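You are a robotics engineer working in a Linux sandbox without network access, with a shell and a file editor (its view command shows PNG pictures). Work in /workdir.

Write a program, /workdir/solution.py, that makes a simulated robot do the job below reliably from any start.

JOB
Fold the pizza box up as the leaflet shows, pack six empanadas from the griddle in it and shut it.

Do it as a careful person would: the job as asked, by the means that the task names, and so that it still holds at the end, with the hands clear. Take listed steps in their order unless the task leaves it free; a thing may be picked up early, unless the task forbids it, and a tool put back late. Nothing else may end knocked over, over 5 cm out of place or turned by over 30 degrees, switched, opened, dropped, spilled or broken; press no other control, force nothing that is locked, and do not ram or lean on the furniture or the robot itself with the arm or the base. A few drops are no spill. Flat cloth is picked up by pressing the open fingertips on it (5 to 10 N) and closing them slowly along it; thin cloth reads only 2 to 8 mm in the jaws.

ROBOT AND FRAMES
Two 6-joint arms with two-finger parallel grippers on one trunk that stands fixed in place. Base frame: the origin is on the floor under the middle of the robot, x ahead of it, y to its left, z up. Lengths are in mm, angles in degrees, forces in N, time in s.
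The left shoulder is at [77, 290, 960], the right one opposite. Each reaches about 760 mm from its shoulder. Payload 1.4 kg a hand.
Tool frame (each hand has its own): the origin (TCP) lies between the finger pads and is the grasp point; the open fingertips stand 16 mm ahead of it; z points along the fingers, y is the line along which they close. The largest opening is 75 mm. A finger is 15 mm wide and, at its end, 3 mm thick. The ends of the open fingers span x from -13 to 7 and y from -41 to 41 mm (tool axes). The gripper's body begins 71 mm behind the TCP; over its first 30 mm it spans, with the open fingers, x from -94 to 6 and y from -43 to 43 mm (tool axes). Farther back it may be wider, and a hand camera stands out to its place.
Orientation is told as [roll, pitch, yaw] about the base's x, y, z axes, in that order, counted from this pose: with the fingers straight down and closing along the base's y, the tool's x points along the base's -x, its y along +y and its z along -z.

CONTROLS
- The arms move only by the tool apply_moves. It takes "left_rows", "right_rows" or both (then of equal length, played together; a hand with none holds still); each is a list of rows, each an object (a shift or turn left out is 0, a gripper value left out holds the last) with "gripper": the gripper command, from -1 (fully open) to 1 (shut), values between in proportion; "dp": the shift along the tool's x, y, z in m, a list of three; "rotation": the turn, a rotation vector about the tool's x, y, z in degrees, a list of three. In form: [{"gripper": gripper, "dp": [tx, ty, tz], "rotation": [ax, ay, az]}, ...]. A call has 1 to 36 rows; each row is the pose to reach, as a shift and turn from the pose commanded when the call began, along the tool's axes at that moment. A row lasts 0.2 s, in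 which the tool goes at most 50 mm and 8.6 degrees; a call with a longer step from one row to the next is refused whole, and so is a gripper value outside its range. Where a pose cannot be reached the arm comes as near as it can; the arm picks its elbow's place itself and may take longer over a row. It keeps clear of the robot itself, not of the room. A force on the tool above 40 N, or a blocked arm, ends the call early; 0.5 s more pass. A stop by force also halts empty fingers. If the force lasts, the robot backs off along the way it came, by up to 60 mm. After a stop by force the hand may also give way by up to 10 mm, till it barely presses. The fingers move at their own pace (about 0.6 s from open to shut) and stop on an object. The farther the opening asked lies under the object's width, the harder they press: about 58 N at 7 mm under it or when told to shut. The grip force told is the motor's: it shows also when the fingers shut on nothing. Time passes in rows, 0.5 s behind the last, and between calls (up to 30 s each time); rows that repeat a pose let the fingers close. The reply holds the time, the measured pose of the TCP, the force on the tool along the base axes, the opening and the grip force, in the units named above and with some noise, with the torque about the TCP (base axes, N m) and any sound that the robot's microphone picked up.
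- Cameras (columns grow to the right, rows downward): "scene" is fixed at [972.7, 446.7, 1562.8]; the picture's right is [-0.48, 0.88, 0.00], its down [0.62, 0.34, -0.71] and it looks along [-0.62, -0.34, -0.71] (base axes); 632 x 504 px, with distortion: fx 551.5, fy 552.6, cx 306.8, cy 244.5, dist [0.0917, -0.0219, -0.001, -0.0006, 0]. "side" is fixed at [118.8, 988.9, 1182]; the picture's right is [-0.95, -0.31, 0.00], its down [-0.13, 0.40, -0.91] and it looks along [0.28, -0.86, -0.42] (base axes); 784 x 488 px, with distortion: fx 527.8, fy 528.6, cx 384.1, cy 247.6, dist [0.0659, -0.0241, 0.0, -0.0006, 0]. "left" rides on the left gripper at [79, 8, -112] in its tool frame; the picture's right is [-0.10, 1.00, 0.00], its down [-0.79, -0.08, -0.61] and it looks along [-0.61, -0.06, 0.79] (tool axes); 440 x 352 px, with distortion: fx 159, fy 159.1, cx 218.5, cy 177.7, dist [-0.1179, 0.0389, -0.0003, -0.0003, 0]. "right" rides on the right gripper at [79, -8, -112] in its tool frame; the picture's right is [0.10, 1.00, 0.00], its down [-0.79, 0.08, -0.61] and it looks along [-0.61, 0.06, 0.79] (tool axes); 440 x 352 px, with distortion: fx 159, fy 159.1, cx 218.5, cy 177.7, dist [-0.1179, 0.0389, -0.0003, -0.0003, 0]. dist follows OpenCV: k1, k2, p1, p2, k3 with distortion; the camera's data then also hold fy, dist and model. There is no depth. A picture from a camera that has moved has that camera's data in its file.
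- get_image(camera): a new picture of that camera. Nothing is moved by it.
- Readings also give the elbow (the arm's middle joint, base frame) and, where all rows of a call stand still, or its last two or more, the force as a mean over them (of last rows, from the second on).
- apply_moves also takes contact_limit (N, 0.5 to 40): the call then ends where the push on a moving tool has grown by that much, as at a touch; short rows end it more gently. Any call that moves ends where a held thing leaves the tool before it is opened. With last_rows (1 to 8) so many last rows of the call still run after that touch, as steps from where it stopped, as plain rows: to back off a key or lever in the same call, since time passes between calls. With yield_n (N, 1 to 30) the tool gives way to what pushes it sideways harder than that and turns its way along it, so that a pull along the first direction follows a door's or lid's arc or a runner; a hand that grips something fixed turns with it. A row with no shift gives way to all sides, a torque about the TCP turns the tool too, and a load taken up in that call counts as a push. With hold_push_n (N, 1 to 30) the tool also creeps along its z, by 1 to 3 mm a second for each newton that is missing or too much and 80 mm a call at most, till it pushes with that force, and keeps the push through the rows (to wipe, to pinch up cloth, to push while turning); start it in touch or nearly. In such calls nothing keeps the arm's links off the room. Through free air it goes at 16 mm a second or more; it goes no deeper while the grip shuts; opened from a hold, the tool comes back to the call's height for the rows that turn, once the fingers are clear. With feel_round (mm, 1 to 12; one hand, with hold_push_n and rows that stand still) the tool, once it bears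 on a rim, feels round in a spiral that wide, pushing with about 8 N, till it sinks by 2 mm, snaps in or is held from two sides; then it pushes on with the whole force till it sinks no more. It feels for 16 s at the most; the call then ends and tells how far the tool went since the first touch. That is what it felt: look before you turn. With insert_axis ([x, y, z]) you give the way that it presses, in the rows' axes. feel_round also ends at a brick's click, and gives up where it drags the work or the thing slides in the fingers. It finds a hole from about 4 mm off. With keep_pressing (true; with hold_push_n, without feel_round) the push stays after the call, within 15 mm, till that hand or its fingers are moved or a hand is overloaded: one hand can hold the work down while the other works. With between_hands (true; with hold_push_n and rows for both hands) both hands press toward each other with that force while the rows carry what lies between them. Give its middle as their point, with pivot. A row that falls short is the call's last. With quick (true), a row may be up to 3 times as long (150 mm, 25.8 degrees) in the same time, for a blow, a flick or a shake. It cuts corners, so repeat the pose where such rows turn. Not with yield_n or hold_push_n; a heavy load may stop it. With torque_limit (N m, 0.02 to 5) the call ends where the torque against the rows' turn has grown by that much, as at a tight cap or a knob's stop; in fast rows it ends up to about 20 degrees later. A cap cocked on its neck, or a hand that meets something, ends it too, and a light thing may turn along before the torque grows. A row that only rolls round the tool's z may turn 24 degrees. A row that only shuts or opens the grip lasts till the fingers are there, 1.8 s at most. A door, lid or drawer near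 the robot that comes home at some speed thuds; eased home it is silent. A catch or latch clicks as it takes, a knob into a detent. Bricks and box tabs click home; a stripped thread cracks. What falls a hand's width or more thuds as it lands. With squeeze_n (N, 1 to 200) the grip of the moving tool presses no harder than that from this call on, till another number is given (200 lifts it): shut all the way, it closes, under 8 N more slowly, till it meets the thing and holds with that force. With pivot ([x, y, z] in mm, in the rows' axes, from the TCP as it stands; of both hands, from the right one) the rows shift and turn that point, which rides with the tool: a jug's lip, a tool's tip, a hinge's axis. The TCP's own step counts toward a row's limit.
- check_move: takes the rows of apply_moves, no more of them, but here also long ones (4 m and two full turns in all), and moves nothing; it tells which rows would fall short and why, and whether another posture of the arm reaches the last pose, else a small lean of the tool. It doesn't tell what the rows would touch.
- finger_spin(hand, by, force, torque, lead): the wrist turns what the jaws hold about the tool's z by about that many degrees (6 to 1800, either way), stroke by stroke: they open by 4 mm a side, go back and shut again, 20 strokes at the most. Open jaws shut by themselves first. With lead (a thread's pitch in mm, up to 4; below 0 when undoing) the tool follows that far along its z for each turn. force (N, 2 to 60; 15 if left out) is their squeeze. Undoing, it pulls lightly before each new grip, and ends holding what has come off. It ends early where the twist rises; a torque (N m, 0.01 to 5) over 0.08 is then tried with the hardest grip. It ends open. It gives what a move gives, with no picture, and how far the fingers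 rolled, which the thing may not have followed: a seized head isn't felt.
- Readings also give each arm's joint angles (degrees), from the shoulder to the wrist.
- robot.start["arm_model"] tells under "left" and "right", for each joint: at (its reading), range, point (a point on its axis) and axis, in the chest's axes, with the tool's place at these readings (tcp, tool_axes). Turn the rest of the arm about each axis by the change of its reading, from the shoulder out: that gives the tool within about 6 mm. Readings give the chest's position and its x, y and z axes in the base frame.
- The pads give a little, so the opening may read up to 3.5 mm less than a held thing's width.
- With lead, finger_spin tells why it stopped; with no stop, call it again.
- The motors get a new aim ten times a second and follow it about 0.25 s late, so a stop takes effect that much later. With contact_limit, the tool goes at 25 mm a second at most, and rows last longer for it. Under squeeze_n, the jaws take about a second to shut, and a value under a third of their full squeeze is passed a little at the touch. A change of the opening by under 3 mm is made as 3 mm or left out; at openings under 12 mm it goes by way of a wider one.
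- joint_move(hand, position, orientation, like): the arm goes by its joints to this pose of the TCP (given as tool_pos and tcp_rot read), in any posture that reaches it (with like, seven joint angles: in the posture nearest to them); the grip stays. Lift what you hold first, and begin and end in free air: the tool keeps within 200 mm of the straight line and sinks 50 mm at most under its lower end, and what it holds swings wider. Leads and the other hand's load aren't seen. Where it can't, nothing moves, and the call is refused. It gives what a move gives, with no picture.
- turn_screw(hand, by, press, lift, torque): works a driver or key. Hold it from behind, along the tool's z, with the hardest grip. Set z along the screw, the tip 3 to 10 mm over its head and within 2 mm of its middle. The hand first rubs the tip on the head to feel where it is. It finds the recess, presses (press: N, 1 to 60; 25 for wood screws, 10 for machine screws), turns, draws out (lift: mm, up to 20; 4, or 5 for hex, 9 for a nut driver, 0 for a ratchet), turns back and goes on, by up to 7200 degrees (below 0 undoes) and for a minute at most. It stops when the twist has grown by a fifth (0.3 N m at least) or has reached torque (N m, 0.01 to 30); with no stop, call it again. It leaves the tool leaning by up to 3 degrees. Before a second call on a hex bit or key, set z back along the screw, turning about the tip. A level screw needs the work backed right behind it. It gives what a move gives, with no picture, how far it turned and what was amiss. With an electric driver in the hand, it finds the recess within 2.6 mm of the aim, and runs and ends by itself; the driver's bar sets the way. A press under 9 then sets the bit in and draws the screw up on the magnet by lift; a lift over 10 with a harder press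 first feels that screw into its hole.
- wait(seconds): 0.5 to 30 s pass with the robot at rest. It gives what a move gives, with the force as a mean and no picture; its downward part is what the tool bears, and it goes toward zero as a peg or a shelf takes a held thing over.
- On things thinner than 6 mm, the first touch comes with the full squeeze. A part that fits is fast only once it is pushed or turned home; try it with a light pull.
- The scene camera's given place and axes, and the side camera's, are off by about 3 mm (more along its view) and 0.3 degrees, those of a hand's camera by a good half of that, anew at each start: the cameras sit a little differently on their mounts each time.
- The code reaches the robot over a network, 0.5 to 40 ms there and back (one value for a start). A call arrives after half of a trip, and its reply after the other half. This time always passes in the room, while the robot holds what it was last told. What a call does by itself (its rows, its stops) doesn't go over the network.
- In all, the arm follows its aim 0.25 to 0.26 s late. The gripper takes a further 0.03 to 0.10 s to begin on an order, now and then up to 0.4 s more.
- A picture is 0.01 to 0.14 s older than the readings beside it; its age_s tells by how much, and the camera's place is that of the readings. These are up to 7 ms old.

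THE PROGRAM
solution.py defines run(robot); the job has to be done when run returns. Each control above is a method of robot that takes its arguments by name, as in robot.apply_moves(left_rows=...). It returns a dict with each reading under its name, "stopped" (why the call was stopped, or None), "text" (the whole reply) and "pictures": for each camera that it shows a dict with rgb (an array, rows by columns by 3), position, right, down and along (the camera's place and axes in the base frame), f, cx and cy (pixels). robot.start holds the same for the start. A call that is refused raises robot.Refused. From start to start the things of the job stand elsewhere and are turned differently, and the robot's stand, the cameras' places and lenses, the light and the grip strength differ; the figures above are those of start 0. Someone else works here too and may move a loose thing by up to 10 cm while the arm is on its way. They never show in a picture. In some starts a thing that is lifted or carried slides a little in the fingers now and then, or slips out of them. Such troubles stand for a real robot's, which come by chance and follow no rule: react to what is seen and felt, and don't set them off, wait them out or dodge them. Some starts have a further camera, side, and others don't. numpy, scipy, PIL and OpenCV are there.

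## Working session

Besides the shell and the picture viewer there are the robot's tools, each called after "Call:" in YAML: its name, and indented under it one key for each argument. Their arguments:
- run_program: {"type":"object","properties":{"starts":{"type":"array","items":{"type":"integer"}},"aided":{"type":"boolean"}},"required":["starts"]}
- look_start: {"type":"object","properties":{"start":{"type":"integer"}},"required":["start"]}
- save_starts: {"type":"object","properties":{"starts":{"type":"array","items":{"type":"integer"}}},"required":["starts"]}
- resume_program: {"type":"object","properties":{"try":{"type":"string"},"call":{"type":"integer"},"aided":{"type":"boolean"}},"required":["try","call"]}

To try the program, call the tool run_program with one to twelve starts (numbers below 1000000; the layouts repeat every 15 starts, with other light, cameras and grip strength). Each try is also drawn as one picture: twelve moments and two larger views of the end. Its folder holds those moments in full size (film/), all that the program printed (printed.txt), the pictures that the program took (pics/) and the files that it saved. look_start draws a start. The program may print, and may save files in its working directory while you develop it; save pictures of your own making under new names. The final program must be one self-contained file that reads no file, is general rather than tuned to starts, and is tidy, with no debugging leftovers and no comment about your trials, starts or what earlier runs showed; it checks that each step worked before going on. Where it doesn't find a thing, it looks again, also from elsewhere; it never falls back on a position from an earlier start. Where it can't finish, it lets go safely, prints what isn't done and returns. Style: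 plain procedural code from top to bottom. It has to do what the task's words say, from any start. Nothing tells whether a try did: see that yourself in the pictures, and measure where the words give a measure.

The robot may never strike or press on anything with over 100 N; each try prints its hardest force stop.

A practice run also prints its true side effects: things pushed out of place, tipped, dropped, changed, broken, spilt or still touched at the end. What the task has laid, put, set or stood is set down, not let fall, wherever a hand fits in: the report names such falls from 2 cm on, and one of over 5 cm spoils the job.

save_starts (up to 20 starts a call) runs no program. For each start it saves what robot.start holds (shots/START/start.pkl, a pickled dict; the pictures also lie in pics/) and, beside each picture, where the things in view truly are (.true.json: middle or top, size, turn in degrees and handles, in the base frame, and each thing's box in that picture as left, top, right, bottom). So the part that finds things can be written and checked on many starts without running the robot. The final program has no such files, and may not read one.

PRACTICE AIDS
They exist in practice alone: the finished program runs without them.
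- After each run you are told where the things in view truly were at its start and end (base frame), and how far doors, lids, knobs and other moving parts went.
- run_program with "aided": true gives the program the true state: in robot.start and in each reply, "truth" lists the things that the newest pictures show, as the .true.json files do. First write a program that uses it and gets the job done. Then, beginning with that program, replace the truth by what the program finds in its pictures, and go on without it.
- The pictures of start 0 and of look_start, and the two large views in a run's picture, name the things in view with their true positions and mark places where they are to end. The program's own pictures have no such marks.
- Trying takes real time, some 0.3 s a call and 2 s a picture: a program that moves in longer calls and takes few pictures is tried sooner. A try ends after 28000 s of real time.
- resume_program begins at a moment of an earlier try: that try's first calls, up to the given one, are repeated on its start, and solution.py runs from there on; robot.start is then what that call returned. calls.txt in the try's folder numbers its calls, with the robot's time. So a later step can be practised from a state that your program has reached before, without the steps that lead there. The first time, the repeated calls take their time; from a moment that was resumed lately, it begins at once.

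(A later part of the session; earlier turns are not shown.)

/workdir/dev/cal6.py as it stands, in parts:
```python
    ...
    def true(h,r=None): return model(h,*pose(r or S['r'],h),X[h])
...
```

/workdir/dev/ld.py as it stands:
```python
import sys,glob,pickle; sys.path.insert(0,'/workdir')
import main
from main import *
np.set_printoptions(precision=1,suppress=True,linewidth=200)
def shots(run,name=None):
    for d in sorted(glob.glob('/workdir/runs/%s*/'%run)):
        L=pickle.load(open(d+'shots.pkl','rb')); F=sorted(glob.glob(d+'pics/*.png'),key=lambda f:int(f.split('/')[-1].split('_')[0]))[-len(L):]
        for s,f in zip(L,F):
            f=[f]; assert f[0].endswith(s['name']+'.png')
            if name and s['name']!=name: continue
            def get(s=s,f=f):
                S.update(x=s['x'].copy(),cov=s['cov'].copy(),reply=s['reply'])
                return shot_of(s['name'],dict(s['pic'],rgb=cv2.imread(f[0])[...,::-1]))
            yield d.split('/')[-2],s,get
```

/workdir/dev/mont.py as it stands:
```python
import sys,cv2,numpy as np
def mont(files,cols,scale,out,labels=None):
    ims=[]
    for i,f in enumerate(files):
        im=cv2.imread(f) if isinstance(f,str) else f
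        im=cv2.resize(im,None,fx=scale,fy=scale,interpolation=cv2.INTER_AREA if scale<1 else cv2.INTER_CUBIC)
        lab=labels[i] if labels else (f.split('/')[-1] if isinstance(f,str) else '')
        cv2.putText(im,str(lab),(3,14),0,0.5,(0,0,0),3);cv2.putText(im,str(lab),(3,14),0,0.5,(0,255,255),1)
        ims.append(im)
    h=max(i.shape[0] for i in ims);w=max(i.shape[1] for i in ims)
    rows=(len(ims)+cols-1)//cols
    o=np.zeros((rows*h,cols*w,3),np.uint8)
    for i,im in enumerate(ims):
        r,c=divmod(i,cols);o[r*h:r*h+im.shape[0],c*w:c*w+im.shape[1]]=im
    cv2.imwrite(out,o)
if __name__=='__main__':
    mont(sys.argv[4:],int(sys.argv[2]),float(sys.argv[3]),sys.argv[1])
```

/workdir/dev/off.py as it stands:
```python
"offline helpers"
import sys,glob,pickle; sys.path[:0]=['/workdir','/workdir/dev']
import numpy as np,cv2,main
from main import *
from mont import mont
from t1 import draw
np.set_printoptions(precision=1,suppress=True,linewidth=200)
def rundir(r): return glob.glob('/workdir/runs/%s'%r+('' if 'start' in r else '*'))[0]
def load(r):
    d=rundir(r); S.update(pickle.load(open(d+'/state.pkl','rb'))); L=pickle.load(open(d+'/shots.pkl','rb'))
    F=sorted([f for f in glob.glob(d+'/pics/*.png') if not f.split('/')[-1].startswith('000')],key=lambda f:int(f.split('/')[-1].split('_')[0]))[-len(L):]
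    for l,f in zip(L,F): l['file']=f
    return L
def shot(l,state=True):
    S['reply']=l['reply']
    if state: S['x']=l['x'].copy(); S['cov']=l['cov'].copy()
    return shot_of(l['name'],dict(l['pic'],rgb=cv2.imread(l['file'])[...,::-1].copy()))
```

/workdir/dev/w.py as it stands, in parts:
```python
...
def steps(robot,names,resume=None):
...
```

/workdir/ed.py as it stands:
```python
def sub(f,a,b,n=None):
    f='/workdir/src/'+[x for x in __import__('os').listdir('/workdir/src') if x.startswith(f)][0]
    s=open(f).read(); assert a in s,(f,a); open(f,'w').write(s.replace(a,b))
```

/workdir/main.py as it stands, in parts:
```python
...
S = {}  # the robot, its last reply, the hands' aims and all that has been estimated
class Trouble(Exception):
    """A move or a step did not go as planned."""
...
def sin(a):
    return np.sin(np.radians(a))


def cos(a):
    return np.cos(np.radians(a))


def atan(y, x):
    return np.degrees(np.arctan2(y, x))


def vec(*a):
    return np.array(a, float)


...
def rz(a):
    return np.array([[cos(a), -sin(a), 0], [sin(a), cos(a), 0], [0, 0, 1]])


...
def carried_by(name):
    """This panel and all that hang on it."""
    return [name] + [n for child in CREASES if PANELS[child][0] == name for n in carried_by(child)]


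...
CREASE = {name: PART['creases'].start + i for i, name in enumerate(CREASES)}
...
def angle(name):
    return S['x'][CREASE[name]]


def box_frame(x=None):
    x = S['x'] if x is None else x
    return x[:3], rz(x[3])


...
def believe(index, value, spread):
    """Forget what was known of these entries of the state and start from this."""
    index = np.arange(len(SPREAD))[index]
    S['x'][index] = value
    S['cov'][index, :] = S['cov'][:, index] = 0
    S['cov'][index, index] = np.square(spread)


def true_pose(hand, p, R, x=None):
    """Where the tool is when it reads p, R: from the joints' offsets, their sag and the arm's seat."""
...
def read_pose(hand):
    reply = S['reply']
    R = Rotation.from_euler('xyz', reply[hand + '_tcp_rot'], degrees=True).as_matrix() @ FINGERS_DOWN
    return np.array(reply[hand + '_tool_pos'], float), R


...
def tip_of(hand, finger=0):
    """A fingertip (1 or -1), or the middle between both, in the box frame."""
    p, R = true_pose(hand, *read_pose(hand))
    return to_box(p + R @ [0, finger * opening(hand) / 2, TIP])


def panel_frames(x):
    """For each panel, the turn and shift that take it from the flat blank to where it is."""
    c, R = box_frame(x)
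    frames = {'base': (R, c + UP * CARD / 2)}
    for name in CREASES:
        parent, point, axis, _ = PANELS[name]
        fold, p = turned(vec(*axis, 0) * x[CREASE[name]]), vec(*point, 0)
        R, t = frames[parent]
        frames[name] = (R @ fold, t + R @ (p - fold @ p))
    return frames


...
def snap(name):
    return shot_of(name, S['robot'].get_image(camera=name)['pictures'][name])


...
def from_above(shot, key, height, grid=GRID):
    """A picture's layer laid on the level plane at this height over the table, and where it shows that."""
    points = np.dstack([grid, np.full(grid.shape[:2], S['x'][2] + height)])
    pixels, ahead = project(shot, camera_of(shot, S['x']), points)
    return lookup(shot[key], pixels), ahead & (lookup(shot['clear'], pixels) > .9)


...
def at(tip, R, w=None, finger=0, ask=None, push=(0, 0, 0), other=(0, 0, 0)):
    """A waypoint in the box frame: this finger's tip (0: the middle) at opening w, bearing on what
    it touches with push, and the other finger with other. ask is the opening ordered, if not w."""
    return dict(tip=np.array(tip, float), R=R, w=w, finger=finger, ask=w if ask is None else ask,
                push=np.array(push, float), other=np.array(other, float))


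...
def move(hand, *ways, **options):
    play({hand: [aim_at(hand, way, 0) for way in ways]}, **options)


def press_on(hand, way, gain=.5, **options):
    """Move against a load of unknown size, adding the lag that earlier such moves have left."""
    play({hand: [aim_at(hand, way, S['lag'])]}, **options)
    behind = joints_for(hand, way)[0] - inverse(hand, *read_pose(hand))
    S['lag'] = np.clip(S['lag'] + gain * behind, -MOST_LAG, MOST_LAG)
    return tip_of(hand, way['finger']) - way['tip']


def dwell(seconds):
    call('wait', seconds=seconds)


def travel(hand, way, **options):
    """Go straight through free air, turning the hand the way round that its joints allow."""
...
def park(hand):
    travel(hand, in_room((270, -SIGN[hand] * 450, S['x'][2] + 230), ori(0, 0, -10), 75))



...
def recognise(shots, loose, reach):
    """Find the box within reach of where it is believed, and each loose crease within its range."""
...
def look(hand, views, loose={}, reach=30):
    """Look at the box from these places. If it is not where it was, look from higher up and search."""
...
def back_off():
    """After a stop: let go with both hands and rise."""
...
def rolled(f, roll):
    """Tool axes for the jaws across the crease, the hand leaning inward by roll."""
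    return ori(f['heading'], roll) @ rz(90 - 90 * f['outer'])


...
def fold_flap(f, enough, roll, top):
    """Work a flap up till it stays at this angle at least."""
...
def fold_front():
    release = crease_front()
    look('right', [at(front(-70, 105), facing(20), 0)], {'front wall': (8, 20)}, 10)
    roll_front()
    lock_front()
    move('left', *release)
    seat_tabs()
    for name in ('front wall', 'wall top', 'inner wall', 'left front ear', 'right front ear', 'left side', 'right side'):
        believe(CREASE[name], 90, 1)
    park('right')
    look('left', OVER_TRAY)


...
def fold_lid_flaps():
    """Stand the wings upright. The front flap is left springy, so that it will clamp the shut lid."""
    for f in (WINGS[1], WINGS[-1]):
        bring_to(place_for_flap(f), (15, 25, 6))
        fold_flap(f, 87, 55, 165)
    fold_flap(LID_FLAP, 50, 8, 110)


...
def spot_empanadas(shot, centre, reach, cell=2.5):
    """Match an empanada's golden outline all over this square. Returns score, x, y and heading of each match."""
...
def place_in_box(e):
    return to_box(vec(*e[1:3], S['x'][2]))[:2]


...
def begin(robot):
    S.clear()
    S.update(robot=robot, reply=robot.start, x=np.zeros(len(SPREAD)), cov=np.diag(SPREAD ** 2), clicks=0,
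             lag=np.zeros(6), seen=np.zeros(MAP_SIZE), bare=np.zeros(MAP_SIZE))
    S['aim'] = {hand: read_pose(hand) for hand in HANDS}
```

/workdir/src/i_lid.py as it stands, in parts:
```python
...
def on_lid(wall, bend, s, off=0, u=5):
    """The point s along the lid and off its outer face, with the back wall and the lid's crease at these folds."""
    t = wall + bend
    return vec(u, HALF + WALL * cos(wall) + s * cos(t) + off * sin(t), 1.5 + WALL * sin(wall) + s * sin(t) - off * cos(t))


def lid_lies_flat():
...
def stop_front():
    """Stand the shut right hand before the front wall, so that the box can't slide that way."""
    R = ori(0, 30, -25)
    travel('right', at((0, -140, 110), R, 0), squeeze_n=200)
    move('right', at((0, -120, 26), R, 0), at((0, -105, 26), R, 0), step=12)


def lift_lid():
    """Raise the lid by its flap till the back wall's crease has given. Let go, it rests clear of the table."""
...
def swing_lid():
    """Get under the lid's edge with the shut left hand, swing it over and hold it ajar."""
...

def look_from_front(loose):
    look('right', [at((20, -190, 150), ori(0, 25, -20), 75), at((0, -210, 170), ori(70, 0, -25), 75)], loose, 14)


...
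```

View /workdir/dev/out/a.png

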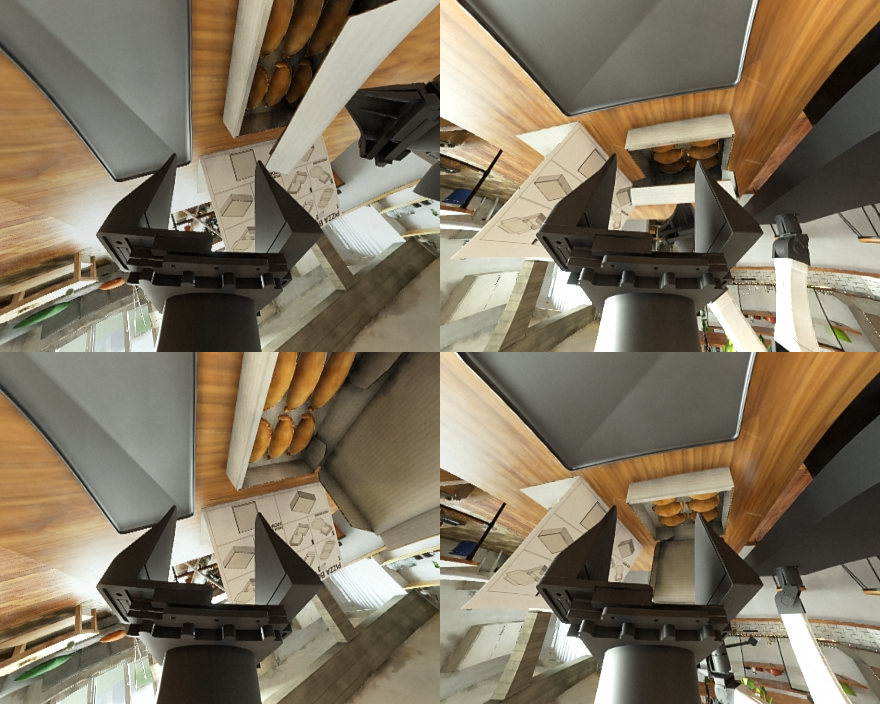

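```bash
cd /workdir; cat > /tmp/e.py <<'EOF'
import re
from ed import sub
s=open('src/i_lid.py').read()
s=s[:s.index('def look_from_front')]+'''FRONT_VIEWS = [at((20, -190, 150), ori(0, 25, -20), 75), at((0, -210, 170), ori(70, 0, -25), 75)]


def on_lid_top(ajar, s, roll, push=(0, 0, 0), off=2):
    return at(on_lid(90, 90 - ajar, s, off, 0), ori(0, roll, -20), 75, 1, push=push)


def fold_flap_in(farther):
    """One right fingertip keeps the lid down while the other takes the flap in behind the front wall."""
    S['lag'] = np.zeros(6)
    for ajar, v, z, share in ((24, -104, 100, .4), (21, -90, 91, .8), (18, -86, 81, 1), (14, -86, 69, 1),
                              (10, -86, 60, .9), (5, -89, 58, .6)):
        roll = atan(WALL + 5 + (HALF - v - 74) * sin(ajar) / cos(ajar) - z, 74)
        way = at((0, v + farther, z), ori(0, roll, -20), 75, -1, push=share * vec(0, 3.5, -2), other=DOWN)
        for _ in range(4 if 13 < ajar < 20 else 1):
            if press_on('right', way, .6, step=6)[1] > -2:
                break
    return tip_of('right', 1)[2] < 77


def tuck():
    """The right hand takes the lid over from the left, which then backs the box, and presses it home."""
    travel('right', on_lid_top(30, 160, -5, off=65), squeeze_n=200)
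    move('right', on_lid_top(30, 150, -5, off=40), on_lid_top(30, 150, -3), on_lid_top(26, 150, 0, 1.5 * DOWN), step=12)
    R = ori(0, -15, -12)
    move('left', at(on_lid(90, 60, 70, 20), ori(0, -40, -15), 0), at((0, 135, 70), ori(0, -25, -12), 0),
         at((0, 125, 38), R, 0), at((0, 107, 38), R, 0, push=(0, -2, 0)), step=12)
    for farther in (0, 3, 6):
        if fold_flap_in(farther):
            move('right', on_lid_top(5, 150, 3, (0, -1.5, -2)), step=8)
            move('right', on_lid_top(3, 165, 0, (0, -1, -3)), on_lid_top(0, 170, 0, 8 * DOWN), step=6)
            dwell(5)
            break
        move('right', on_lid_top(16, 130, 5), on_lid_top(26, 150, 0), step=8)
    move('left', at((0, 140, 38), R, 0), at((0, 180, 150), R, 0))
    P = tip_of('right', 1)
    move('right', *[at(P + height * UP, ori(0, 0, -20), 75, 1) for height in (2, 100)], step=12)


def lid_is_shut():
    """No empanada may show through the opening, and the lid's edges must lie level with the walls."""
    shots = []
    for view in FRONT_VIEWS:
        travel('right', view)
        shots.append(snap('right'))
        c, B = box_frame()
        grid = np.stack(np.meshgrid(*[np.arange(-70, 71, 4)] * 2), -1) @ B[:2, :2].T + c[:2]
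        brown, shown = from_above(shots[-1], 'brown', WALL, grid)
        if (brown[shown] > .45).mean() > .04:
            return False
    believe([CREASE['back wall'], CREASE['lid'], CREASE['lid flap']], 90, 1)
    recognise(shots + [snap(name) for name in S['fixed']], {'lid': (72, 95)}, 14)
    return angle('back wall') + angle('lid') > 176


def shut_lid():
    for attempt in range(5):
        try:
            flat = lid_lies_flat()
            stop_front()
            if flat:
                lift_lid()
            swing_lid()
            look('right', FRONT_VIEWS, {'lid': (40, 80), 'lid flap': (30, 100)}, 14)
            tuck()
            park('left')
            dwell(15)
            if lid_is_shut():
                return
        except Trouble:
            back_off()
    raise Trouble('the lid does not stay shut')
'''
open('src/i_lid.py','w').write(s)
sub('d_',"""    for name in CREASES:
        cov[CREASE[name], CREASE[name]] += 4 ** 2 if angle(name) > 4 else .2 ** 2
""","""    for name in CREASES:
        cov[CREASE[name], CREASE[name]] += 4 ** 2 if angle(name) > 4 and name not in S['locked'] else .2 ** 2
""")
sub('f_',"""    for name in ('front wall', 'wall top', 'inner wall', 'left front ear', 'right front ear', 'left side', 'right side'):
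        believe(CREASE[name], 90, 1)
""","""    S['locked'] = carried_by('front wall') + ['left front ear', 'right front ear', 'left side', 'right side']
    believe([CREASE[name] for name in S['locked']], 90, 1)
""")
sub('z_',"clicks=0,","clicks=0, locked=[],")
sub('g_',"fold_flap(LID_FLAP, 50, 8, 110)","fold_flap(LID_FLAP, 52, 13, 110)")
EOF
python3 - < /tmp/e.py; ./build; cat dev/t4.py; cat dev/dry_more.py; grep -nE "^(>>|==|!!)" runs/104_start8/log.txt | head -50 | cut -c1-150
```

```text
from off import *
r=sys.argv[1]; ns=[int(a) for a in sys.argv[2].split(',')]; L=load(r); ims=[]; lab=[]
for i,l in enumerate(L):
    if l['n'] in ns:
        s=shot(l)
        if len(sys.argv)<4:
            later=[m for m in L[i:] if not np.allclose(m['x'],l['x'])]
            if later: S['x']=later[0]['x'].copy()
            else: S['x']=pickle.load(open(rundir(r)+'/state.pkl','rb'))['x']
        ims.append(cv2.resize(draw(s),(880,704))); lab.append('%d %s'%(l['n'],l['name']))
mont(ims,min(len(ims),2 if len(ims)<5 else 3),.7 if len(ims)<5 else .58,'/workdir/dev/out/a.png',lab)
EM=[vec(.7,x,y,5) for x in(242,345,447) for y in(-224,-301)]; INB=[]
def fake_e(views):
    views=list(views)
    for v,c,r in views: travel('right',v)
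    if len(views)==1 and views[0][2]<50: return [vec(.7,*views[0][1],5)]
    return list(INB) if len(views)==1 else list(EM)
main.empanadas_from=fake_e
def done(e,slot,w):
    EM[:]=[x for x in EM if x is not e]; INB.append(vec(.7,*(S['x'][:3]+box_frame()[1]@vec(*slot,0))[:2],S['x'][3])); print(e,slot,w,grip_for(e)[1:])
after('pack_one',done)
main.snap=lambda n: None
def flat():
    travel('left', at((20, 300, 250), ori(0, 0, -5), 75)); return True
main.lid_lies_flat=flat
after('tuck',lambda: seta('lid',92))
1:== bring_to [384.  75.   4.] 
2:== shove 1 [384.  75.   4.] 
12:>> look t532/837 box 384,78,4 err [1. 2. 0.]  
19:>> look t536/844 box 384,77,4 err [1. 1. 0.]  
20:== crack right lid wing 
32:>> look t550/866 box 381,76,4 err [-1.  1.  0.] RW 6(14) 
33:== crack right lid wing 
45:>> look t563/887 box 379,72,5 err [1. 1. 0.] RW 10(22) 
46:== raise_flap [384.  75.   4.] 0 0 right lid wing 
58:>> look t578/910 box 369,71,6 err [ 1.  0. -0.]  
59:== raise_flap [384.  75.   4.] 55 7 right lid wing 
74:>> look t604/962 box 376,73,3 err [ 0.  1. -1.]  
75:== squeeze 165 right lid wing 
87:>> look t626/998 box 375,72,4 err [ 0.  0. -0.]  
88:== bring_to [414.  75.   0.] 
89:== shove 1 [414.  75.   0.] 
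99:>> look t642/1023 box 413,75,0 err [3. 2. 0.]  
106:>> look t646/1030 box 413,75,0 err [3. 2. 0.]  
107:== crack left lid wing 
119:>> look t661/1052 box 412,74,0 err [1. 1. 0.] LW 7(15) 
120:== crack left lid wing 
132:>> look t675/1069 box 415,72,-1 err [1. 1. 0.]  
133:== raise_flap [414.  75.   0.] 0 0 left lid wing 
145:>> look t689/1089 box 423,72,-2 err [ 1.  1. -0.]  
146:== raise_flap [414.  75.   0.] 55 7 left lid wing 
161:>> look t716/1139 box 416,78,1 err [1. 1. 1.] RBE 91(94) 
162:== squeeze 165 left lid wing 
174:>> look t738/1174 box 416,78,1 err [2. 2. 1.] RBE 90(94) 
181:>> look t745/1184 box 417,78,1 err [3. 2. 1.]  
182:== crack lid flap 
194:>> look t760/1207 box 417,75,1 err [2. 1. 1.] LF 9(14) 
195:== raise_flap [384.  75.   4.] 0 0 lid flap 
207:>> look t776/1232 box 402,59,3 err [1. 2. 0.]  
208:== raise_flap [384.  75.   4.] 8 7 lid flap 
223:>> look t804/1281 box 386,67,4 err [1. 1. 0.]  
225:== bring_to [387.  58.   3.] 
230:>> look t812/1289 box 385,67,4 err [-0.  1.  0.] WT 66(90) 
235:== pack_one [-45. -48.] 62.0 
250:>> look t879/1404 box 387,65,4 err [ 2. -1.  0.] RS 87(90) WT 61(90) 
252:== pack_one [-45.   2.] 
267:>> look t909/1449 box 386,65,4 err [ 1. -1.  0.] WT 56(90) IW 86(89) 
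269:== pack_one [-45.  52.] 62.0 
284:>> look t936/1492 box 386,66,4 err [1. 0. 0.] WT 54(90) 
286:== pack_one [ 45. -48.] 
301:>> look t965/1534 box 385,67,4 err [-0.  1.  0.] WT 53(90) 
303:== pack_one [45.  2.] 62.0 
318:>> look t992/1576 box 385,68,4 err [0. 2. 0.] WT 53(90) IW 96(89) 
320:== pack_one [-45. -48.] 52.0 
326:>> look t1005/1595 box 387,66,4 err [ 2. -0.  0.] RS 87(90) WT 52(90) IW 97(89) 
328:== pack_one [-45. -48.] 52.0 
```

```bash
cd /workdir; cat >> dev/dry_more.py <<'EOF'
def shut():
    for v in main.FRONT_VIEWS: travel('right',v)
    return True
main.lid_is_shut=shut
EOF
./dry 104_start8 pack shut_lid; cat dev/off.py; sed -n 28,46p runs/104_start8/log.txt | cut -c1-160; cd dev; python3 - <<'EOF'
from off import *
L=load('104')
print([(l['n'],l['name']) for l in L][:16])
EOF
```

```text
shut_lid calls 33, 101 s, pictures 3 box [386.  66.   4.]
"offline helpers"
import sys,glob,pickle; sys.path[:0]=['/workdir','/workdir/dev']
import numpy as np,cv2,main
from main import *
from mont import mont
from t1 import draw
np.set_printoptions(precision=1,suppress=True,linewidth=200)
def rundir(r): return glob.glob('/workdir/runs/%s'%r+('' if 'start' in r else '*'))[0]
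def load(r):
    d=rundir(r); S.update(pickle.load(open(d+'/state.pkl','rb'))); L=pickle.load(open(d+'/shots.pkl','rb'))
    F=sorted([f for f in glob.glob(d+'/pics/*.png') if not f.split('/')[-1].startswith('000')],key=lambda f:int(f.split('/')[-1].split('_')[0]))[-len(L):]
    for l,f in zip(L,F): l['file']=f
    return L
def shot(l,state=True):
    S['reply']=l['reply']
    if state: S['x']=l['x'].copy(); S['cov']=l['cov'].copy()
    return shot_of(l['name'],dict(l['pic'],rgb=cv2.imread(l['file'])[...,::-1].copy()))
.  fit left 292 34/38 [381.6  76.7 739.6   4.6]
.  fit left 294 43/44 [381.8  75.5 739.6   4.4]
.  fit left 292 49/59 [380.6  76.2 739.6   4.2]
.  fit left 294 50/66 [380.7  76.1 739.6   4.2]
>> look t550/866 box 381,76,4 err [-1.  1.  0.] RW 6(14) 
== crack right lid wing 
.295 crack/travel:939 l[88,254,71][148,253,71] F[9,0,1] w60/0 
296 fold_flap/crack:940 l[87,253,1][147,253,-2] F[4,0,-5] w60/0 
297 fold_flap/crack:942 l[87,250,-1][138,250,-4] F[-13,1,-20] w51/14 box=(383,75,742,4,0)
298 fold_flap/crack:950 l[86,248,0][122,248,20] F[-4,0,-18] w41/3 box=(380,74,742,5,0) RW=48
299 fold_flap/crack:952 l[78,244,70][153,244,70] F[2,2,-1] w75/0 box=(378,71,741,5,0) RW=22
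.300 look/travel:750 l[-20,171,115][55,171,115] F[-6,1,-1] w75/0 
.302 look/travel:750 l[63,256,77][138,255,77] F[10,-2,0] w75/0 
.  fit left 301 36/38 [378.2  71.7 739.5   5.1]
.  fit left 303 37/45 [378.4  71.2 739.5   5.1]
.  fit left 301 55/58 [378.   71.7 739.6   5.1]
.  fit left 303 52/66 [378.6  71.8 739.5   5.4]
>> look t563/887 box 379,72,5 err [1. 1. 0.] RW 10(22) 
== raise_flap [384.  75.   4.] 0 0 right lid wing 
[(279, 'left'), (281, 'left'), (283, 'left'), (285, 'left'), (292, 'left'), (294, 'left'), (301, 'left'), (303, 'left'), (310, 'left'), (312, 'left'), (322, 'left'), (324, 'left'), (331, 'left'), (333, 'left'), (338, 'left'), (340, 'left')]
```

```bash
cd /workdir/dev; python3 t4.py 104 301,303; python3 - <<'EOF'
from off import *
L=load('104')
for l in L[4:10]:
    print(l['n'],[(t['name'][10:],round(t['now'],1)) for t in l['T'] if 'now' in t and ('lid' in t['name'] or 'back wall' in t['name'])])
EOF
```

```text
292 [('back wall', -0.0), ('lid', -0.0), ('right lid wing', 14.1), ('left lid wing', 0.2)]
294 [('right lid wing', 14.1), ('lid', -0.0), ('lid flap', 0.1), ('back wall', -0.0), ('left lid wing', 0.2)]
301 [('back wall', -0.0), ('lid', -0.0), ('right lid wing', 21.9), ('left lid wing', 0.2)]
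303 [('right lid wing', 21.9), ('lid', -0.0), ('lid flap', 0.1), ('back wall', -0.0), ('left lid wing', 0.2)]
310 [('back wall', 0.0), ('lid', -0.0), ('right lid wing', 44.2), ('left lid wing', 0.4)]
312 [('right lid wing', 44.2), ('lid', -0.0), ('back wall', 0.0), ('lid flap', 0.1)]
```

View /workdir/dev/out/a.png

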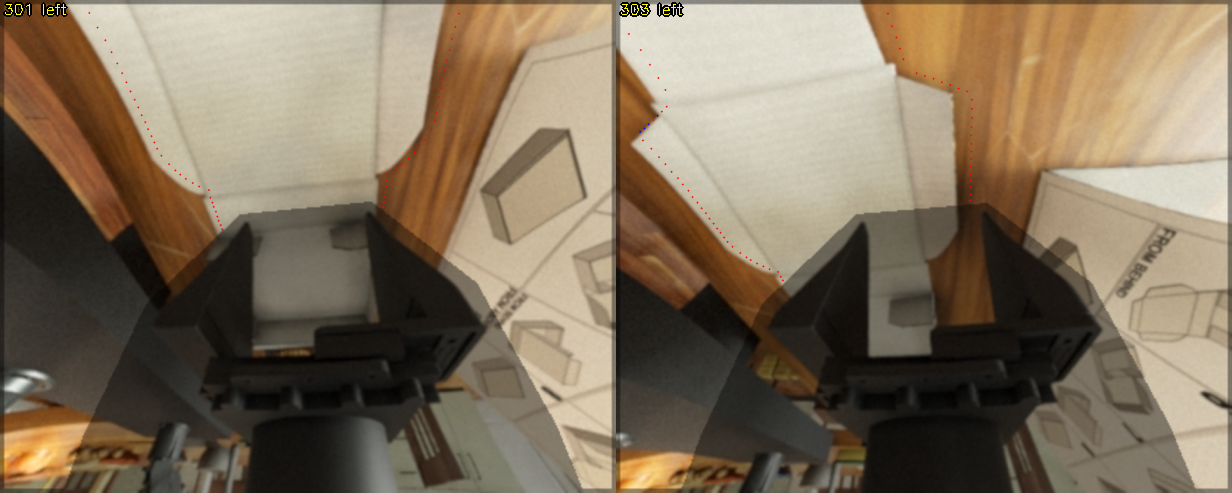

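```bash
cd /workdir; cat > /tmp/e.py <<'EOF'
from ed import sub
sub('e_',"view=vec(*view, 115))","view=vec(*view, 95))")
sub('e_',"-90, 51.8, (20, 150))","-90, 51.8, (-10, 150))")
sub('e_',"90, 51.8, (-20, 150))","90, 51.8, (10, 150))")
sub('e_',"-90, 44, (15, 170))","-90, 44, (-15, 185))")
sub('e_',"90, 44, (-15, 170))","90, 44, (15, 185))")
sub('e_',"44.3, (90, 260))","44.3, (70, 230))")
sub('e_',"views = [at(f['view'], rolled(f, 0), 75),","views = [at(f['view'], rolled(f, 20), 75),")
EOF
python3 - < /tmp/e.py; ./build; cd dev; python3 - <<'EOF'
from off import *
L=load('104')
for l in L:
    if l['name']!='right' or not 428<l['n']<560: continue
    s=shot(l); tp=tip_of('right')
    T=[t for t in l['T'] if 'empanada' in t['name']]
    if tp[2]>150 and abs(tp[1])<50:
        E=spot_empanadas(s,S['x'][:2],75); out=[]
        for e in E:
            t=min(T,key=lambda t:np.hypot(*(t['centre'][:2]-e[1:3]))); d=(e[1:3]-t['centre'][:2])@rz(S['x'][3])[:2,:2]
            out.append('%.2f %s d%s a%.0f'%(e[0],np.round(place_in_box(e)).astype(int),np.round(d).astype(int),(e[3]-S['x'][3]+90)%180-90))
        print(l['n'],' | '.join(out))
    elif tp[2]<90:
        P=S['x'][:3]+box_frame()[1]@tp
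        t=min(T,key=lambda t:np.hypot(*(t['centre'][:2]-P[:2]))); E=spot_empanadas(s,P,16)
        print('   close',l['n'],'z%.0f'%tp[2],[('%.2f'%e[0],np.round(e[1:3]-t['centre'][:2],1)) for e in E[:1]], np.round(t['centre']))
EOF
```

```text
429 
431 
   close 440 z77 [('0.39', array([5.5, 0.8]))] [ 343. -146.  757.]
   close 442 z47 [('0.30', array([10.1,  0.7]))] [ 343. -146.  757.]
452 0.39 [-52 -51] d[ 0 -3] a5
454 0.41 [-53 -48] d[ 1 -2] a4
   close 457 z77 [('0.41', array([ 7. , -0.7]))] [ 346. -224.  757.]
   close 459 z47 [('0.33', array([ 9.7, -1. ]))] [ 346. -224.  757.]
469 0.44 [-45   1] d[ 6 -1] a-0 | 0.40 [-53 -53] d[ 1 -3] a4
471 0.47 [-45   1] d[ 6 -1] a0 | 0.42 [-53 -53] d[ 1 -2] a5
   close 474 z77 [('0.45', array([ 6.3, -0.3]))] [ 446. -143.  757.]
   close 476 z47 [('0.32', array([10.4,  0. ]))] [ 446. -143.  757.]
486 0.49 [-46  52] d[5 0] a0 | 0.41 [-45  -1] d[6 1] a1 | 0.40 [-56 -55] d[-1 -4] a11
488 0.46 [-45  51] d[5 0] a0 | 0.39 [-46  -2] d[6 1] a0 | 0.38 [-56 -55] d[-2 -4] a12
   close 491 z79 [('0.40', array([5.6, 0.4]))] [ 449. -221.  757.]
   close 493 z49 [('0.36', array([9.1, 1.6]))] [ 449. -221.  757.]
503 0.50 [ 42 -49] d[3 1] a1 | 0.47 [-46  52] d[4 1] a0 | 0.41 [-46   0] d[5 2] a-0 | 0.39 [-57 -54] d[-3 -3] a12
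505 0.52 [ 42 -49] d[2 1] a2 | 0.48 [-45  51] d[4 1] a-0 | 0.41 [-46  -2] d[4 1] a-1 | 0.39 [-56 -55] d[-3 -2] a12
   close 508 z80 [('0.45', array([6.7, 0.3]))] [ 549. -139.  757.]
   close 510 z49 [('0.37', array([8.6, 1.7]))] [ 549. -139.  757.]
520 0.51 [ 43 -52] d[4 0] a2 | 0.50 [42  2] d[5 1] a1 | 0.46 [-44  51] d[4 1] a-0 | 0.40 [-56 -55] d[-3 -2] a12 | 0.32 [-53  -2] d[-3  2] a2
522 0.55 [42  1] d[5 1] a2 | 0.52 [ 41 -54] d[3 0] a3 | 0.49 [-45  50] d[4 1] a0 | 0.40 [-57 -56] d[-3 -3] a13 | 0.31 [-54  -2] d[-4  2] a2
   close 525 z78 [] [336.  11. 756.]
527 0.53 [43 -2] d[ 6 -2] a1 | 0.49 [ 43 -56] d[ 5 -2] a3 | 0.47 [-43  48] d[ 7 -1] a-1 | 0.40 [-54 -57] d[-1 -4] a11 | 0.33 [-53  -4] d[-3  0] a2
529 0.53 [41  2] d[ 5 -1] a1 | 0.50 [ 41 -52] d[ 5 -1] a1 | 0.47 [-46  51] d[5 0] a-0 | 0.40 [-57 -55] d[-3 -4] a12 | 0.32 [-55  -2] d[-3  0] a2
   close 532 z78 [] [336.  11. 756.]
534 0.53 [42  2] d[ 6 -1] a1 | 0.50 [-45  51] d[6 0] a1 | 0.50 [ 41 -52] d[ 4 -2] a3 | 0.40 [-56 -55] d[-2 -4] a12 | 0.33 [-55  -2] d[-3  0] a2
536 0.57 [41  1] d[ 5 -1] a2 | 0.50 [ 42 -53] d[ 5 -2] a1 | 0.49 [-45  50] d[6 0] a0 | 0.40 [-56 -55] d[-2 -4] a11 | 0.33 [-54  -2] d[-3  0] a2
   close 545 z78 [('0.47', array([ 8.9, -0.8]))] [ 552. -217.  757.]
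   close 547 z48 [('0.36', array([10. , -1.1]))] [ 552. -217.  757.]
557 0.51 [41 51] d[6 0] a2 | 0.48 [41 -1] d[ 5 -1] a2 | 0.45 [ 41 -54] d[ 4 -3] a6 | 0.39 [-56 -55] d[-2 -3] a11 | 0.35 [-43  51] d[8 0] a-3 | 0.33 [-54  -2] d[-3  0] a2
559 0.53 [41 51] d[6 0] a2 | 0.47 [43 -2] d[ 6 -1] a1 | 0.44 [ 42 -54] d[ 5 -3] a2 | 0.38 [-55 -55] d[-2 -4] a11 | 0.35 [-42  50] d[ 8 -1] a-3 | 0.33 [-53  -2] d[-2  0] a2
```

```bash
cd /workdir/dev; cat > t6.py <<'EOF'
from ld import *
import main
items=[]
for run in('104','103'):
    k=0
    for d,s,get in shots(run,'right'):
        T=[t for t in (s['T'] or []) if 'empanada' in t['name']]
        if not T or (run=='104' and not 428<s['n']<560): continue
        sh=get(); p,R=true_pose('right',*read_pose('right')); P=p+16*R[:,2]
        if P[2]-S['x'][2]>90: continue
        t=min(T,key=lambda t:np.hypot(*(t['centre'][:2]-P[:2])))
        if np.hypot(*(t['centre'][:2]-P[:2]))>15: continue
        k+=1
        if run=='104' or k%9<2: items.append((get,t,P[2]-S['x'][2],d,np.array(s['truth']['box'][:2])-S['x'][:2]))
print(len(items))
def hull(dz,dr,L): return np.array([(L*cos(t),-15+37*sin(t),z+dr) for t in range(-9,190,9) for z in(6,11)]+[(a*L/41.5*cos(t),-4+b*sin(t),z+dz) for a,b,z in((41,17.5,14),(37,15,23),(26,9,30)) for t in range(0,360,15)])
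for par in((0,0,41.5),(3,3,41.5),(0,5,41.5),(6,6,41.5),(3,3,39)):
    main.EMPANADA=hull(*par); out={0:[],1:[]}
    for get,t,z,d,off in items:
        sh=get(); c=np.array(t['centre'][:2]); E=spot_empanadas(sh,c,16)
        if E: out[int(z<60)].append(np.r_[E[0][0]*10,E[0][1:3]-c+(off if '104' in d else 0)])
    print(par,*['n%d %s sd %s'%(len(v),np.mean(v,0),np.std(v,0)) for v in out.values()])
EOF
time python3 t6.py
```

```text
19
(0, 0, 41.5) n11 [ 4.6  2.2 -1.9] sd [0.5 4.9 3.2] n6 [ 3.4  8.3 -0.2] sd [0.2 0.8 0.8]
(3, 3, 41.5) n11 [ 4.6 -0.4 -2.1] sd [0.5 4.7 3. ] n6 [ 3.4  4.6 -0.5] sd [0.2 0.7 0.7]
(0, 5, 41.5) n11 [ 5.1 -1.  -2. ] sd [0.7 4.1 2.9] n6 [ 3.7  2.2 -0.7] sd [0.3 0.7 0.7]
(6, 6, 41.5) n11 [ 4.6 -2.7 -2.3] sd [0.5 4.2 2.7] n6 [ 3.5  0.7 -0.8] sd [0.3 0.9 0.8]
(3, 3, 39) n11 [ 5.2 -0.6 -1.9] sd [0.7 4.  3.1] n6 [ 3.8  2.4 -0.4] sd [0.3 0.7 0.7]
real	2m55.672s
user	2m52.630s
sys	0m0.326s
```

```bash
cd /workdir/dev; python3 - <<'EOF'
s=open('t6.py').read()
s=s.replace("for run in('104','103'):","for run in('104',):").replace("((0,0,41.5),(3,3,41.5),(0,5,41.5),(6,6,41.5),(3,3,39))","((0,5,41.5),(2,5,39),(0,4,39),(3,4,37.5),(3,6,39),(-2,5,39))")
open('t6.py','w').write(s)
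EOF
time python3 t6.py; python3 - <<'EOF'
import json,glob
T=json.load(open(glob.glob('/workdir/shots/8/pics/*scene.true.json')[0]))
T=T if isinstance(T,list) else T.get('things',T)
for t in T:
    if 'empanada' in t['name'] or 'griddle' in t['name'] or 'leaflet' in t['name']: print(t)
EOF
```

```text
14
(0, 5, 41.5) n6 [ 4.6  2.  -0.1] sd [0.2 0.8 0.6] n6 [ 3.7  2.2 -0.7] sd [0.3 0.7 0.7]
(2, 5, 39) n6 [4.8 0.8 0.1] sd [0.2 0.7 0.6] n6 [ 4.   0.  -0.5] sd [0.3 0.6 0.8]
(0, 4, 39) n6 [4.8 1.8 0.1] sd [0.2 0.5 0.6] n6 [ 4.   1.4 -0.4] sd [0.3 0.8 0.7]
(3, 4, 37.5) n6 [4.8 0.9 0.1] sd [0.2 0.7 0.6] n6 [ 4.   0.  -0.3] sd [0.3 0.7 0.8]
(3, 6, 39) n6 [ 4.8 -0.4  0.1] sd [0.2 0.7 0.6] n6 [ 3.9 -1.2 -0.6] sd [0.3 0.8 0.8]
(-2, 5, 39) n6 [4.8 0.8 0.1] sd [0.2 0.5 0.6] n6 [ 4.2  0.1 -0.4] sd [0.3 0.6 0.8]
{'name': 'empanada', 'centre': [449.0, -220.0, 757.0], 'size': [83.0, 43.0, 27.0], 'yaw': 8.0, 'tilt': 0, 'foot_top_z': [744.0, 771.0], 'box': [130, 347, 170, 394]}
{'name': 'empanada', 'centre': [550.0, -139.0, 757.0], 'size': [83.0, 43.0, 27.0], 'yaw': 7.0, 'tilt': 0, 'foot_top_z': [744.0, 771.0], 'box': [201, 385, 245, 440]}
{'name': 'empanada', 'centre': [552.0, -217.0, 757.0], 'size': [83.0, 43.0, 27.0], 'yaw': 0.0, 'tilt': 0, 'foot_top_z': [744.0, 771.0], 'box': [144, 401, 184, 461]}
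{'name': 'empanada', 'centre': [344.0, -145.0, 757.0], 'size': [83.0, 43.0, 27.0], 'yaw': 6.0, 'tilt': 0, 'foot_top_z': [744.0, 771.0], 'box': [173, 287, 209, 327]}
{'name': 'empanada', 'centre': [447.0, -142.0, 757.0], 'size': [83.0, 43.0, 27.0], 'yaw': -1.0, 'tilt': 0, 'foot_top_z': [744.0, 771.0], 'box': [189, 331, 225, 378]}
{'name': 'empanada', 'centre': [346.0, -223.0, 757.0], 'size': [83.0, 43.0, 27.0], 'yaw': -3.0, 'tilt': 0, 'foot_top_z': [744.0, 771.0], 'box': [125, 299, 157, 341]}
real	2m30.085s
user	2m28.312s
sys	0m0.243s
```

```bash
cd /workdir; cat > /tmp/e.py <<'EOF'
from ed import sub
sub('h_',"[(41.5 * cos(t), -15 + 37 * sin(t), z) for t in range(-9, 190, 9) for z in (6, 11)]","[(39 * cos(t), -15 + 37 * sin(t), z) for t in range(-9, 190, 9) for z in (11, 16)]")
sub('h_',"((41, 17.5, 14), (37, 15, 23), (26, 9, 30))","((38.5, 17.5, 13), (35, 15, 22), (24.5, 9, 29))")
sub('h_',"< (11, 13)).all() and abs(sin(e[3] - S['x'][3])) < .35","< (17, 15)).all() and abs(sin(e[3] - S['x'][3])) < .45")
EOF
python3 - < /tmp/e.py; ./build; cat > solution.py <<'EOF'
import sys; sys.path.insert(0,'/workdir/dev')
from w import *
def lock():
    S['locked'] = carried_by('front wall') + ['left front ear', 'right front ear', 'left side', 'right side']
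    believe([CREASE[name] for name in S['locked']], 90, 1)
def run(robot): steps(robot,[lock,'shut_lid'],resume=('104_start8','pack'))
EOF
grep -n "" runs/104_start8/calls.txt | sed -n '555,562p' | cut -c1-100
```

```text
555:555 1082.0 s apply_moves
556:556 1083.4 s apply_moves
557:557 1083.5 s get_image
558:558 1085.4 s apply_moves
559:559 1085.4 s get_image
560:560 1089.5 s apply_moves
561:561 1089.6 s get_image
562:562 1089.6 s get_image
```

Call:
resume_program:
  try: "104_start8"
  call: 559
  aided: true

```text
start 8: the program ran to its end; ended at 1200 s after 49 calls; force stops 0; side effects: none; picture: runs/105_start8/film.png
truly, at the start (base frame, mm): pizza box middle [334.0, 128.0, 741.0], turned 19.0 degrees; empanada middle [449.0, -220.0, 757.0], turned 8.0 degrees; pizza box inside top [334.0, 129.0, 743.0], turned 19.0 degrees; empanada middle [550.0, -139.0, 757.0], turned 7.0 degrees; empanada middle [552.0, -217.0, 757.0], turned 0.0 degrees; empanada middle [344.0, -145.0, 757.0], turned 6.0 degrees; empanada middle [447.0, -142.0, 757.0], turned -1.0 degrees; empanada middle [346.0, -223.0, 757.0], turned -3.0 degrees; pizza box front wall middle [375.0, 7.0, 741.0], turned to -0.0 degrees (shut 90.0, open 0.0); pizza box left side middle [214.0, 87.0, 741.0], turned to 0.0 degrees (shut 90.0, open 0.0); pizza box wall top middle [384.0, -20.0, 741.0], turned to -0.0 degrees (shut 90.0, open 0.0); pizza box left front ear middle [255.0, -34.0, 741.0], turned to -0.0 degrees (shut 90.0, open 0.0); pizza box inner wall middle [393.0, -47.0, 741.0], turned to 0.0 degrees (shut 90.0, open 0.0); pizza box right side middle [455.0, 168.0, 741.0], turned to 0.0 degrees (shut 90.0, open 0.0); pizza box right front ear middle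 [495.0, 48.0, 741.0], turned to -0.0 degrees (shut 90.0, open 0.0); pizza box back wall middle [293.0, 248.0, 741.0], turned to -0.0 degrees (shut 90.0, open 0.0)
truly, at the end (base frame, mm): pizza box middle [386.0, 56.0, 741.0], turned 5.0 degrees; empanada middle [338.0, 1.0, 756.0], turned 8.0 degrees; pizza box inside top [386.0, 58.0, 743.0], turned 5.0 degrees; empanada middle [336.0, 51.0, 756.0], turned 8.0 degrees; empanada middle [332.0, 103.0, 756.0], turned 7.0 degrees; empanada middle [429.0, 10.0, 756.0], turned 9.0 degrees; empanada middle [423.0, 60.0, 756.0], turned 8.0 degrees; empanada middle [418.0, 112.0, 756.0], turned 7.0 degrees; pizza box wall top middle [395.0, -42.0, 793.0], turned to 90.4 degrees (shut 90.0, open 0.0); griddle middle [448.0, -183.0, 745.0], turned -88.0 degrees; pizza box front wall middle [395.0, -45.0, 767.0], turned to 89.4 degrees (shut 90.0, open 0.0); pizza box inner wall middle [395.0, -38.0, 767.0], turned to 88.8 degrees (shut 90.0, open 0.0); pizza box lid flap middle [394.0, -33.0, 765.0], turned to 85.4 degrees (shut 90.0, open 0.0); pizza box right front ear middle [467.0, -35.0, 767.0], turned to 89.6 degrees (shut 90.0, open 0.0); pizza box lid middle [385.0, 64.0, 789.0], turned to 94.3 degrees (shut 90.0, open 0.0); pizza box left side middle [285.0, 47.0, 767.0], turned to 89.6 degrees (shut 90.0, open 0.0)
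truly, parts that move: pizza box front wall turns from 90 (shut) to 0 (open) degrees: -0 at the start, -0 to 89.4 on the way, 89.4 at the end; pizza box left side turns from 90 (shut) to 0 (open) degrees: 0 at the start, 0 to 89.6 on the way, 89.6 at the end; pizza box wall top turns from 90 (shut) to 0 (open) degrees: -0 at the start, -0 to 90.4 on the way, 90.4 at the end; pizza box left front ear turns from 90 (shut) to 0 (open) degrees: -0 at the start, -0 to 89.6 on the way, 89.6 at the end; pizza box inner wall turns from 90 (shut) to 0 (open) degrees: 0 at the start, 0 to 88.8 on the way, 88.8 at the end; pizza box right side turns from 90 (shut) to 0 (open) degrees: 0 at the start, 0 to 89.7 on the way, 89.7 at the end; pizza box right front ear turns from 90 (shut) to 0 (open) degrees: -0 at the start, -0 to 89.6 on the way, 89.6 at the end; pizza box back wall turns from 90 (shut) to 0 (open) degrees: -0 at the start, -0.2 to 90.6 on the way, 87.6 at the end
```

```bash
cd /workdir; grep -v '^\.' runs/105_start8/log.txt | cut -c1-190 | tail -28
```

```text
573 shut_lid/lift_lid:1503 l[9,296,269][8,343,252] F[9,7,7] w50/0 box=(385,63,741,4,0) LF=56
== swing_lid 
575 shut_lid/swing_lid:1521 l[22,335,38] F[-2,-5,2] w0/41 LID=-1
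576 shut_lid/swing_lid:1522 l[5,44,182] F[2,-3,1] w0/41 LID=23
577 shut_lid/swing_lid:1524 l[6,20,125] F[-2,3,-2] w0/41 LID=48
578 shut_lid/swing_lid:1525 r[0,-223,134][0,-153,160] F[-3,-1,1] w75/0 BW=91 LBE=93
579 shut_lid/swing_lid:1526 l[4,35,95] F[-2,3,-3] w0/41 LID=57
>> look t1142/833 box 385,63,4 err [-0.  0. -0.]  
== tuck 
585 shut_lid/tuck:1553 r[-1,-108,119][-1,-33,118] F[-8,-8,-4] w75/0 LID=65
586 shut_lid/tuck:1555 l[-1,104,40] F[5,-3,-1] w0/41 box=(385,62,741,4,0)
587 tuck/fold_flap_in:1545 r[-3,-106,96][-2,-32,110] F[-4,-2,-1] w75/0 BW=90 LID=70 LF=69
588 tuck/fold_flap_in:1545 r[-3,-92,91][-3,-18,103] F[3,6,-2] w75/0 BW=89 LF=89
589 tuck/fold_flap_in:1545 r[-3,-87,84][-3,-13,97] F[-3,2,-5] w75/0 BW=86 RBE=89 LBE=89 LID=76 LF=92
590 tuck/fold_flap_in:1545 r[-3,-89,68][-2,-16,84] F[-1,3,-4] w75/0 LID=82 LF=93
591 tuck/fold_flap_in:1545 r[-2,-89,67][-2,-16,83] F[1,4,-4] w75/0 box=(386,62,741,4,0) LF=92
592 tuck/fold_flap_in:1545 r[-2,-89,67][-2,-15,83] F[3,6,-3] w75/0 
593 tuck/fold_flap_in:1545 r[-2,-88,67][-2,-15,83] F[3,6,-3] w75/0 LF=93
594 tuck/fold_flap_in:1545 r[-2,-88,61][-1,-15,78] F[2,5,-4] w75/0 box=(386,63,741,5,0) BW=87 LID=84
595 tuck/fold_flap_in:1545 r[0,-89,59][0,-15,70] F[6,9,-3] w75/0 LID=87 LF=90
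596 shut_lid/tuck:1559 r[-5,-132,58][-5,-57,59] F[-1,-1,0] w75/0 box=(386,56,741,5,0) BW=88 LID=92 LF=88
597 shut_lid/tuck:1560 r[-9,-148,52][-9,-73,50] F[-2,-3,-8] w75/0 RBE=90 LBE=90 LF=85
598 shut_lid/tuck:1561 
599 shut_lid/tuck:1564 l[-1,179,145] F[2,1,4] w0/41 LS=90 LID=94 LW=90
600 shut_lid/tuck:1566 r[-10,-148,146][-10,-73,145] F[0,0,2] w75/0 
602 shut_lid:1596 
MARK shut_lid 608
>> END t1200/934 box 386,57,5 err [0. 1. 0.] LBE 94(90) RBE 94(90) LF 90(85) 
```

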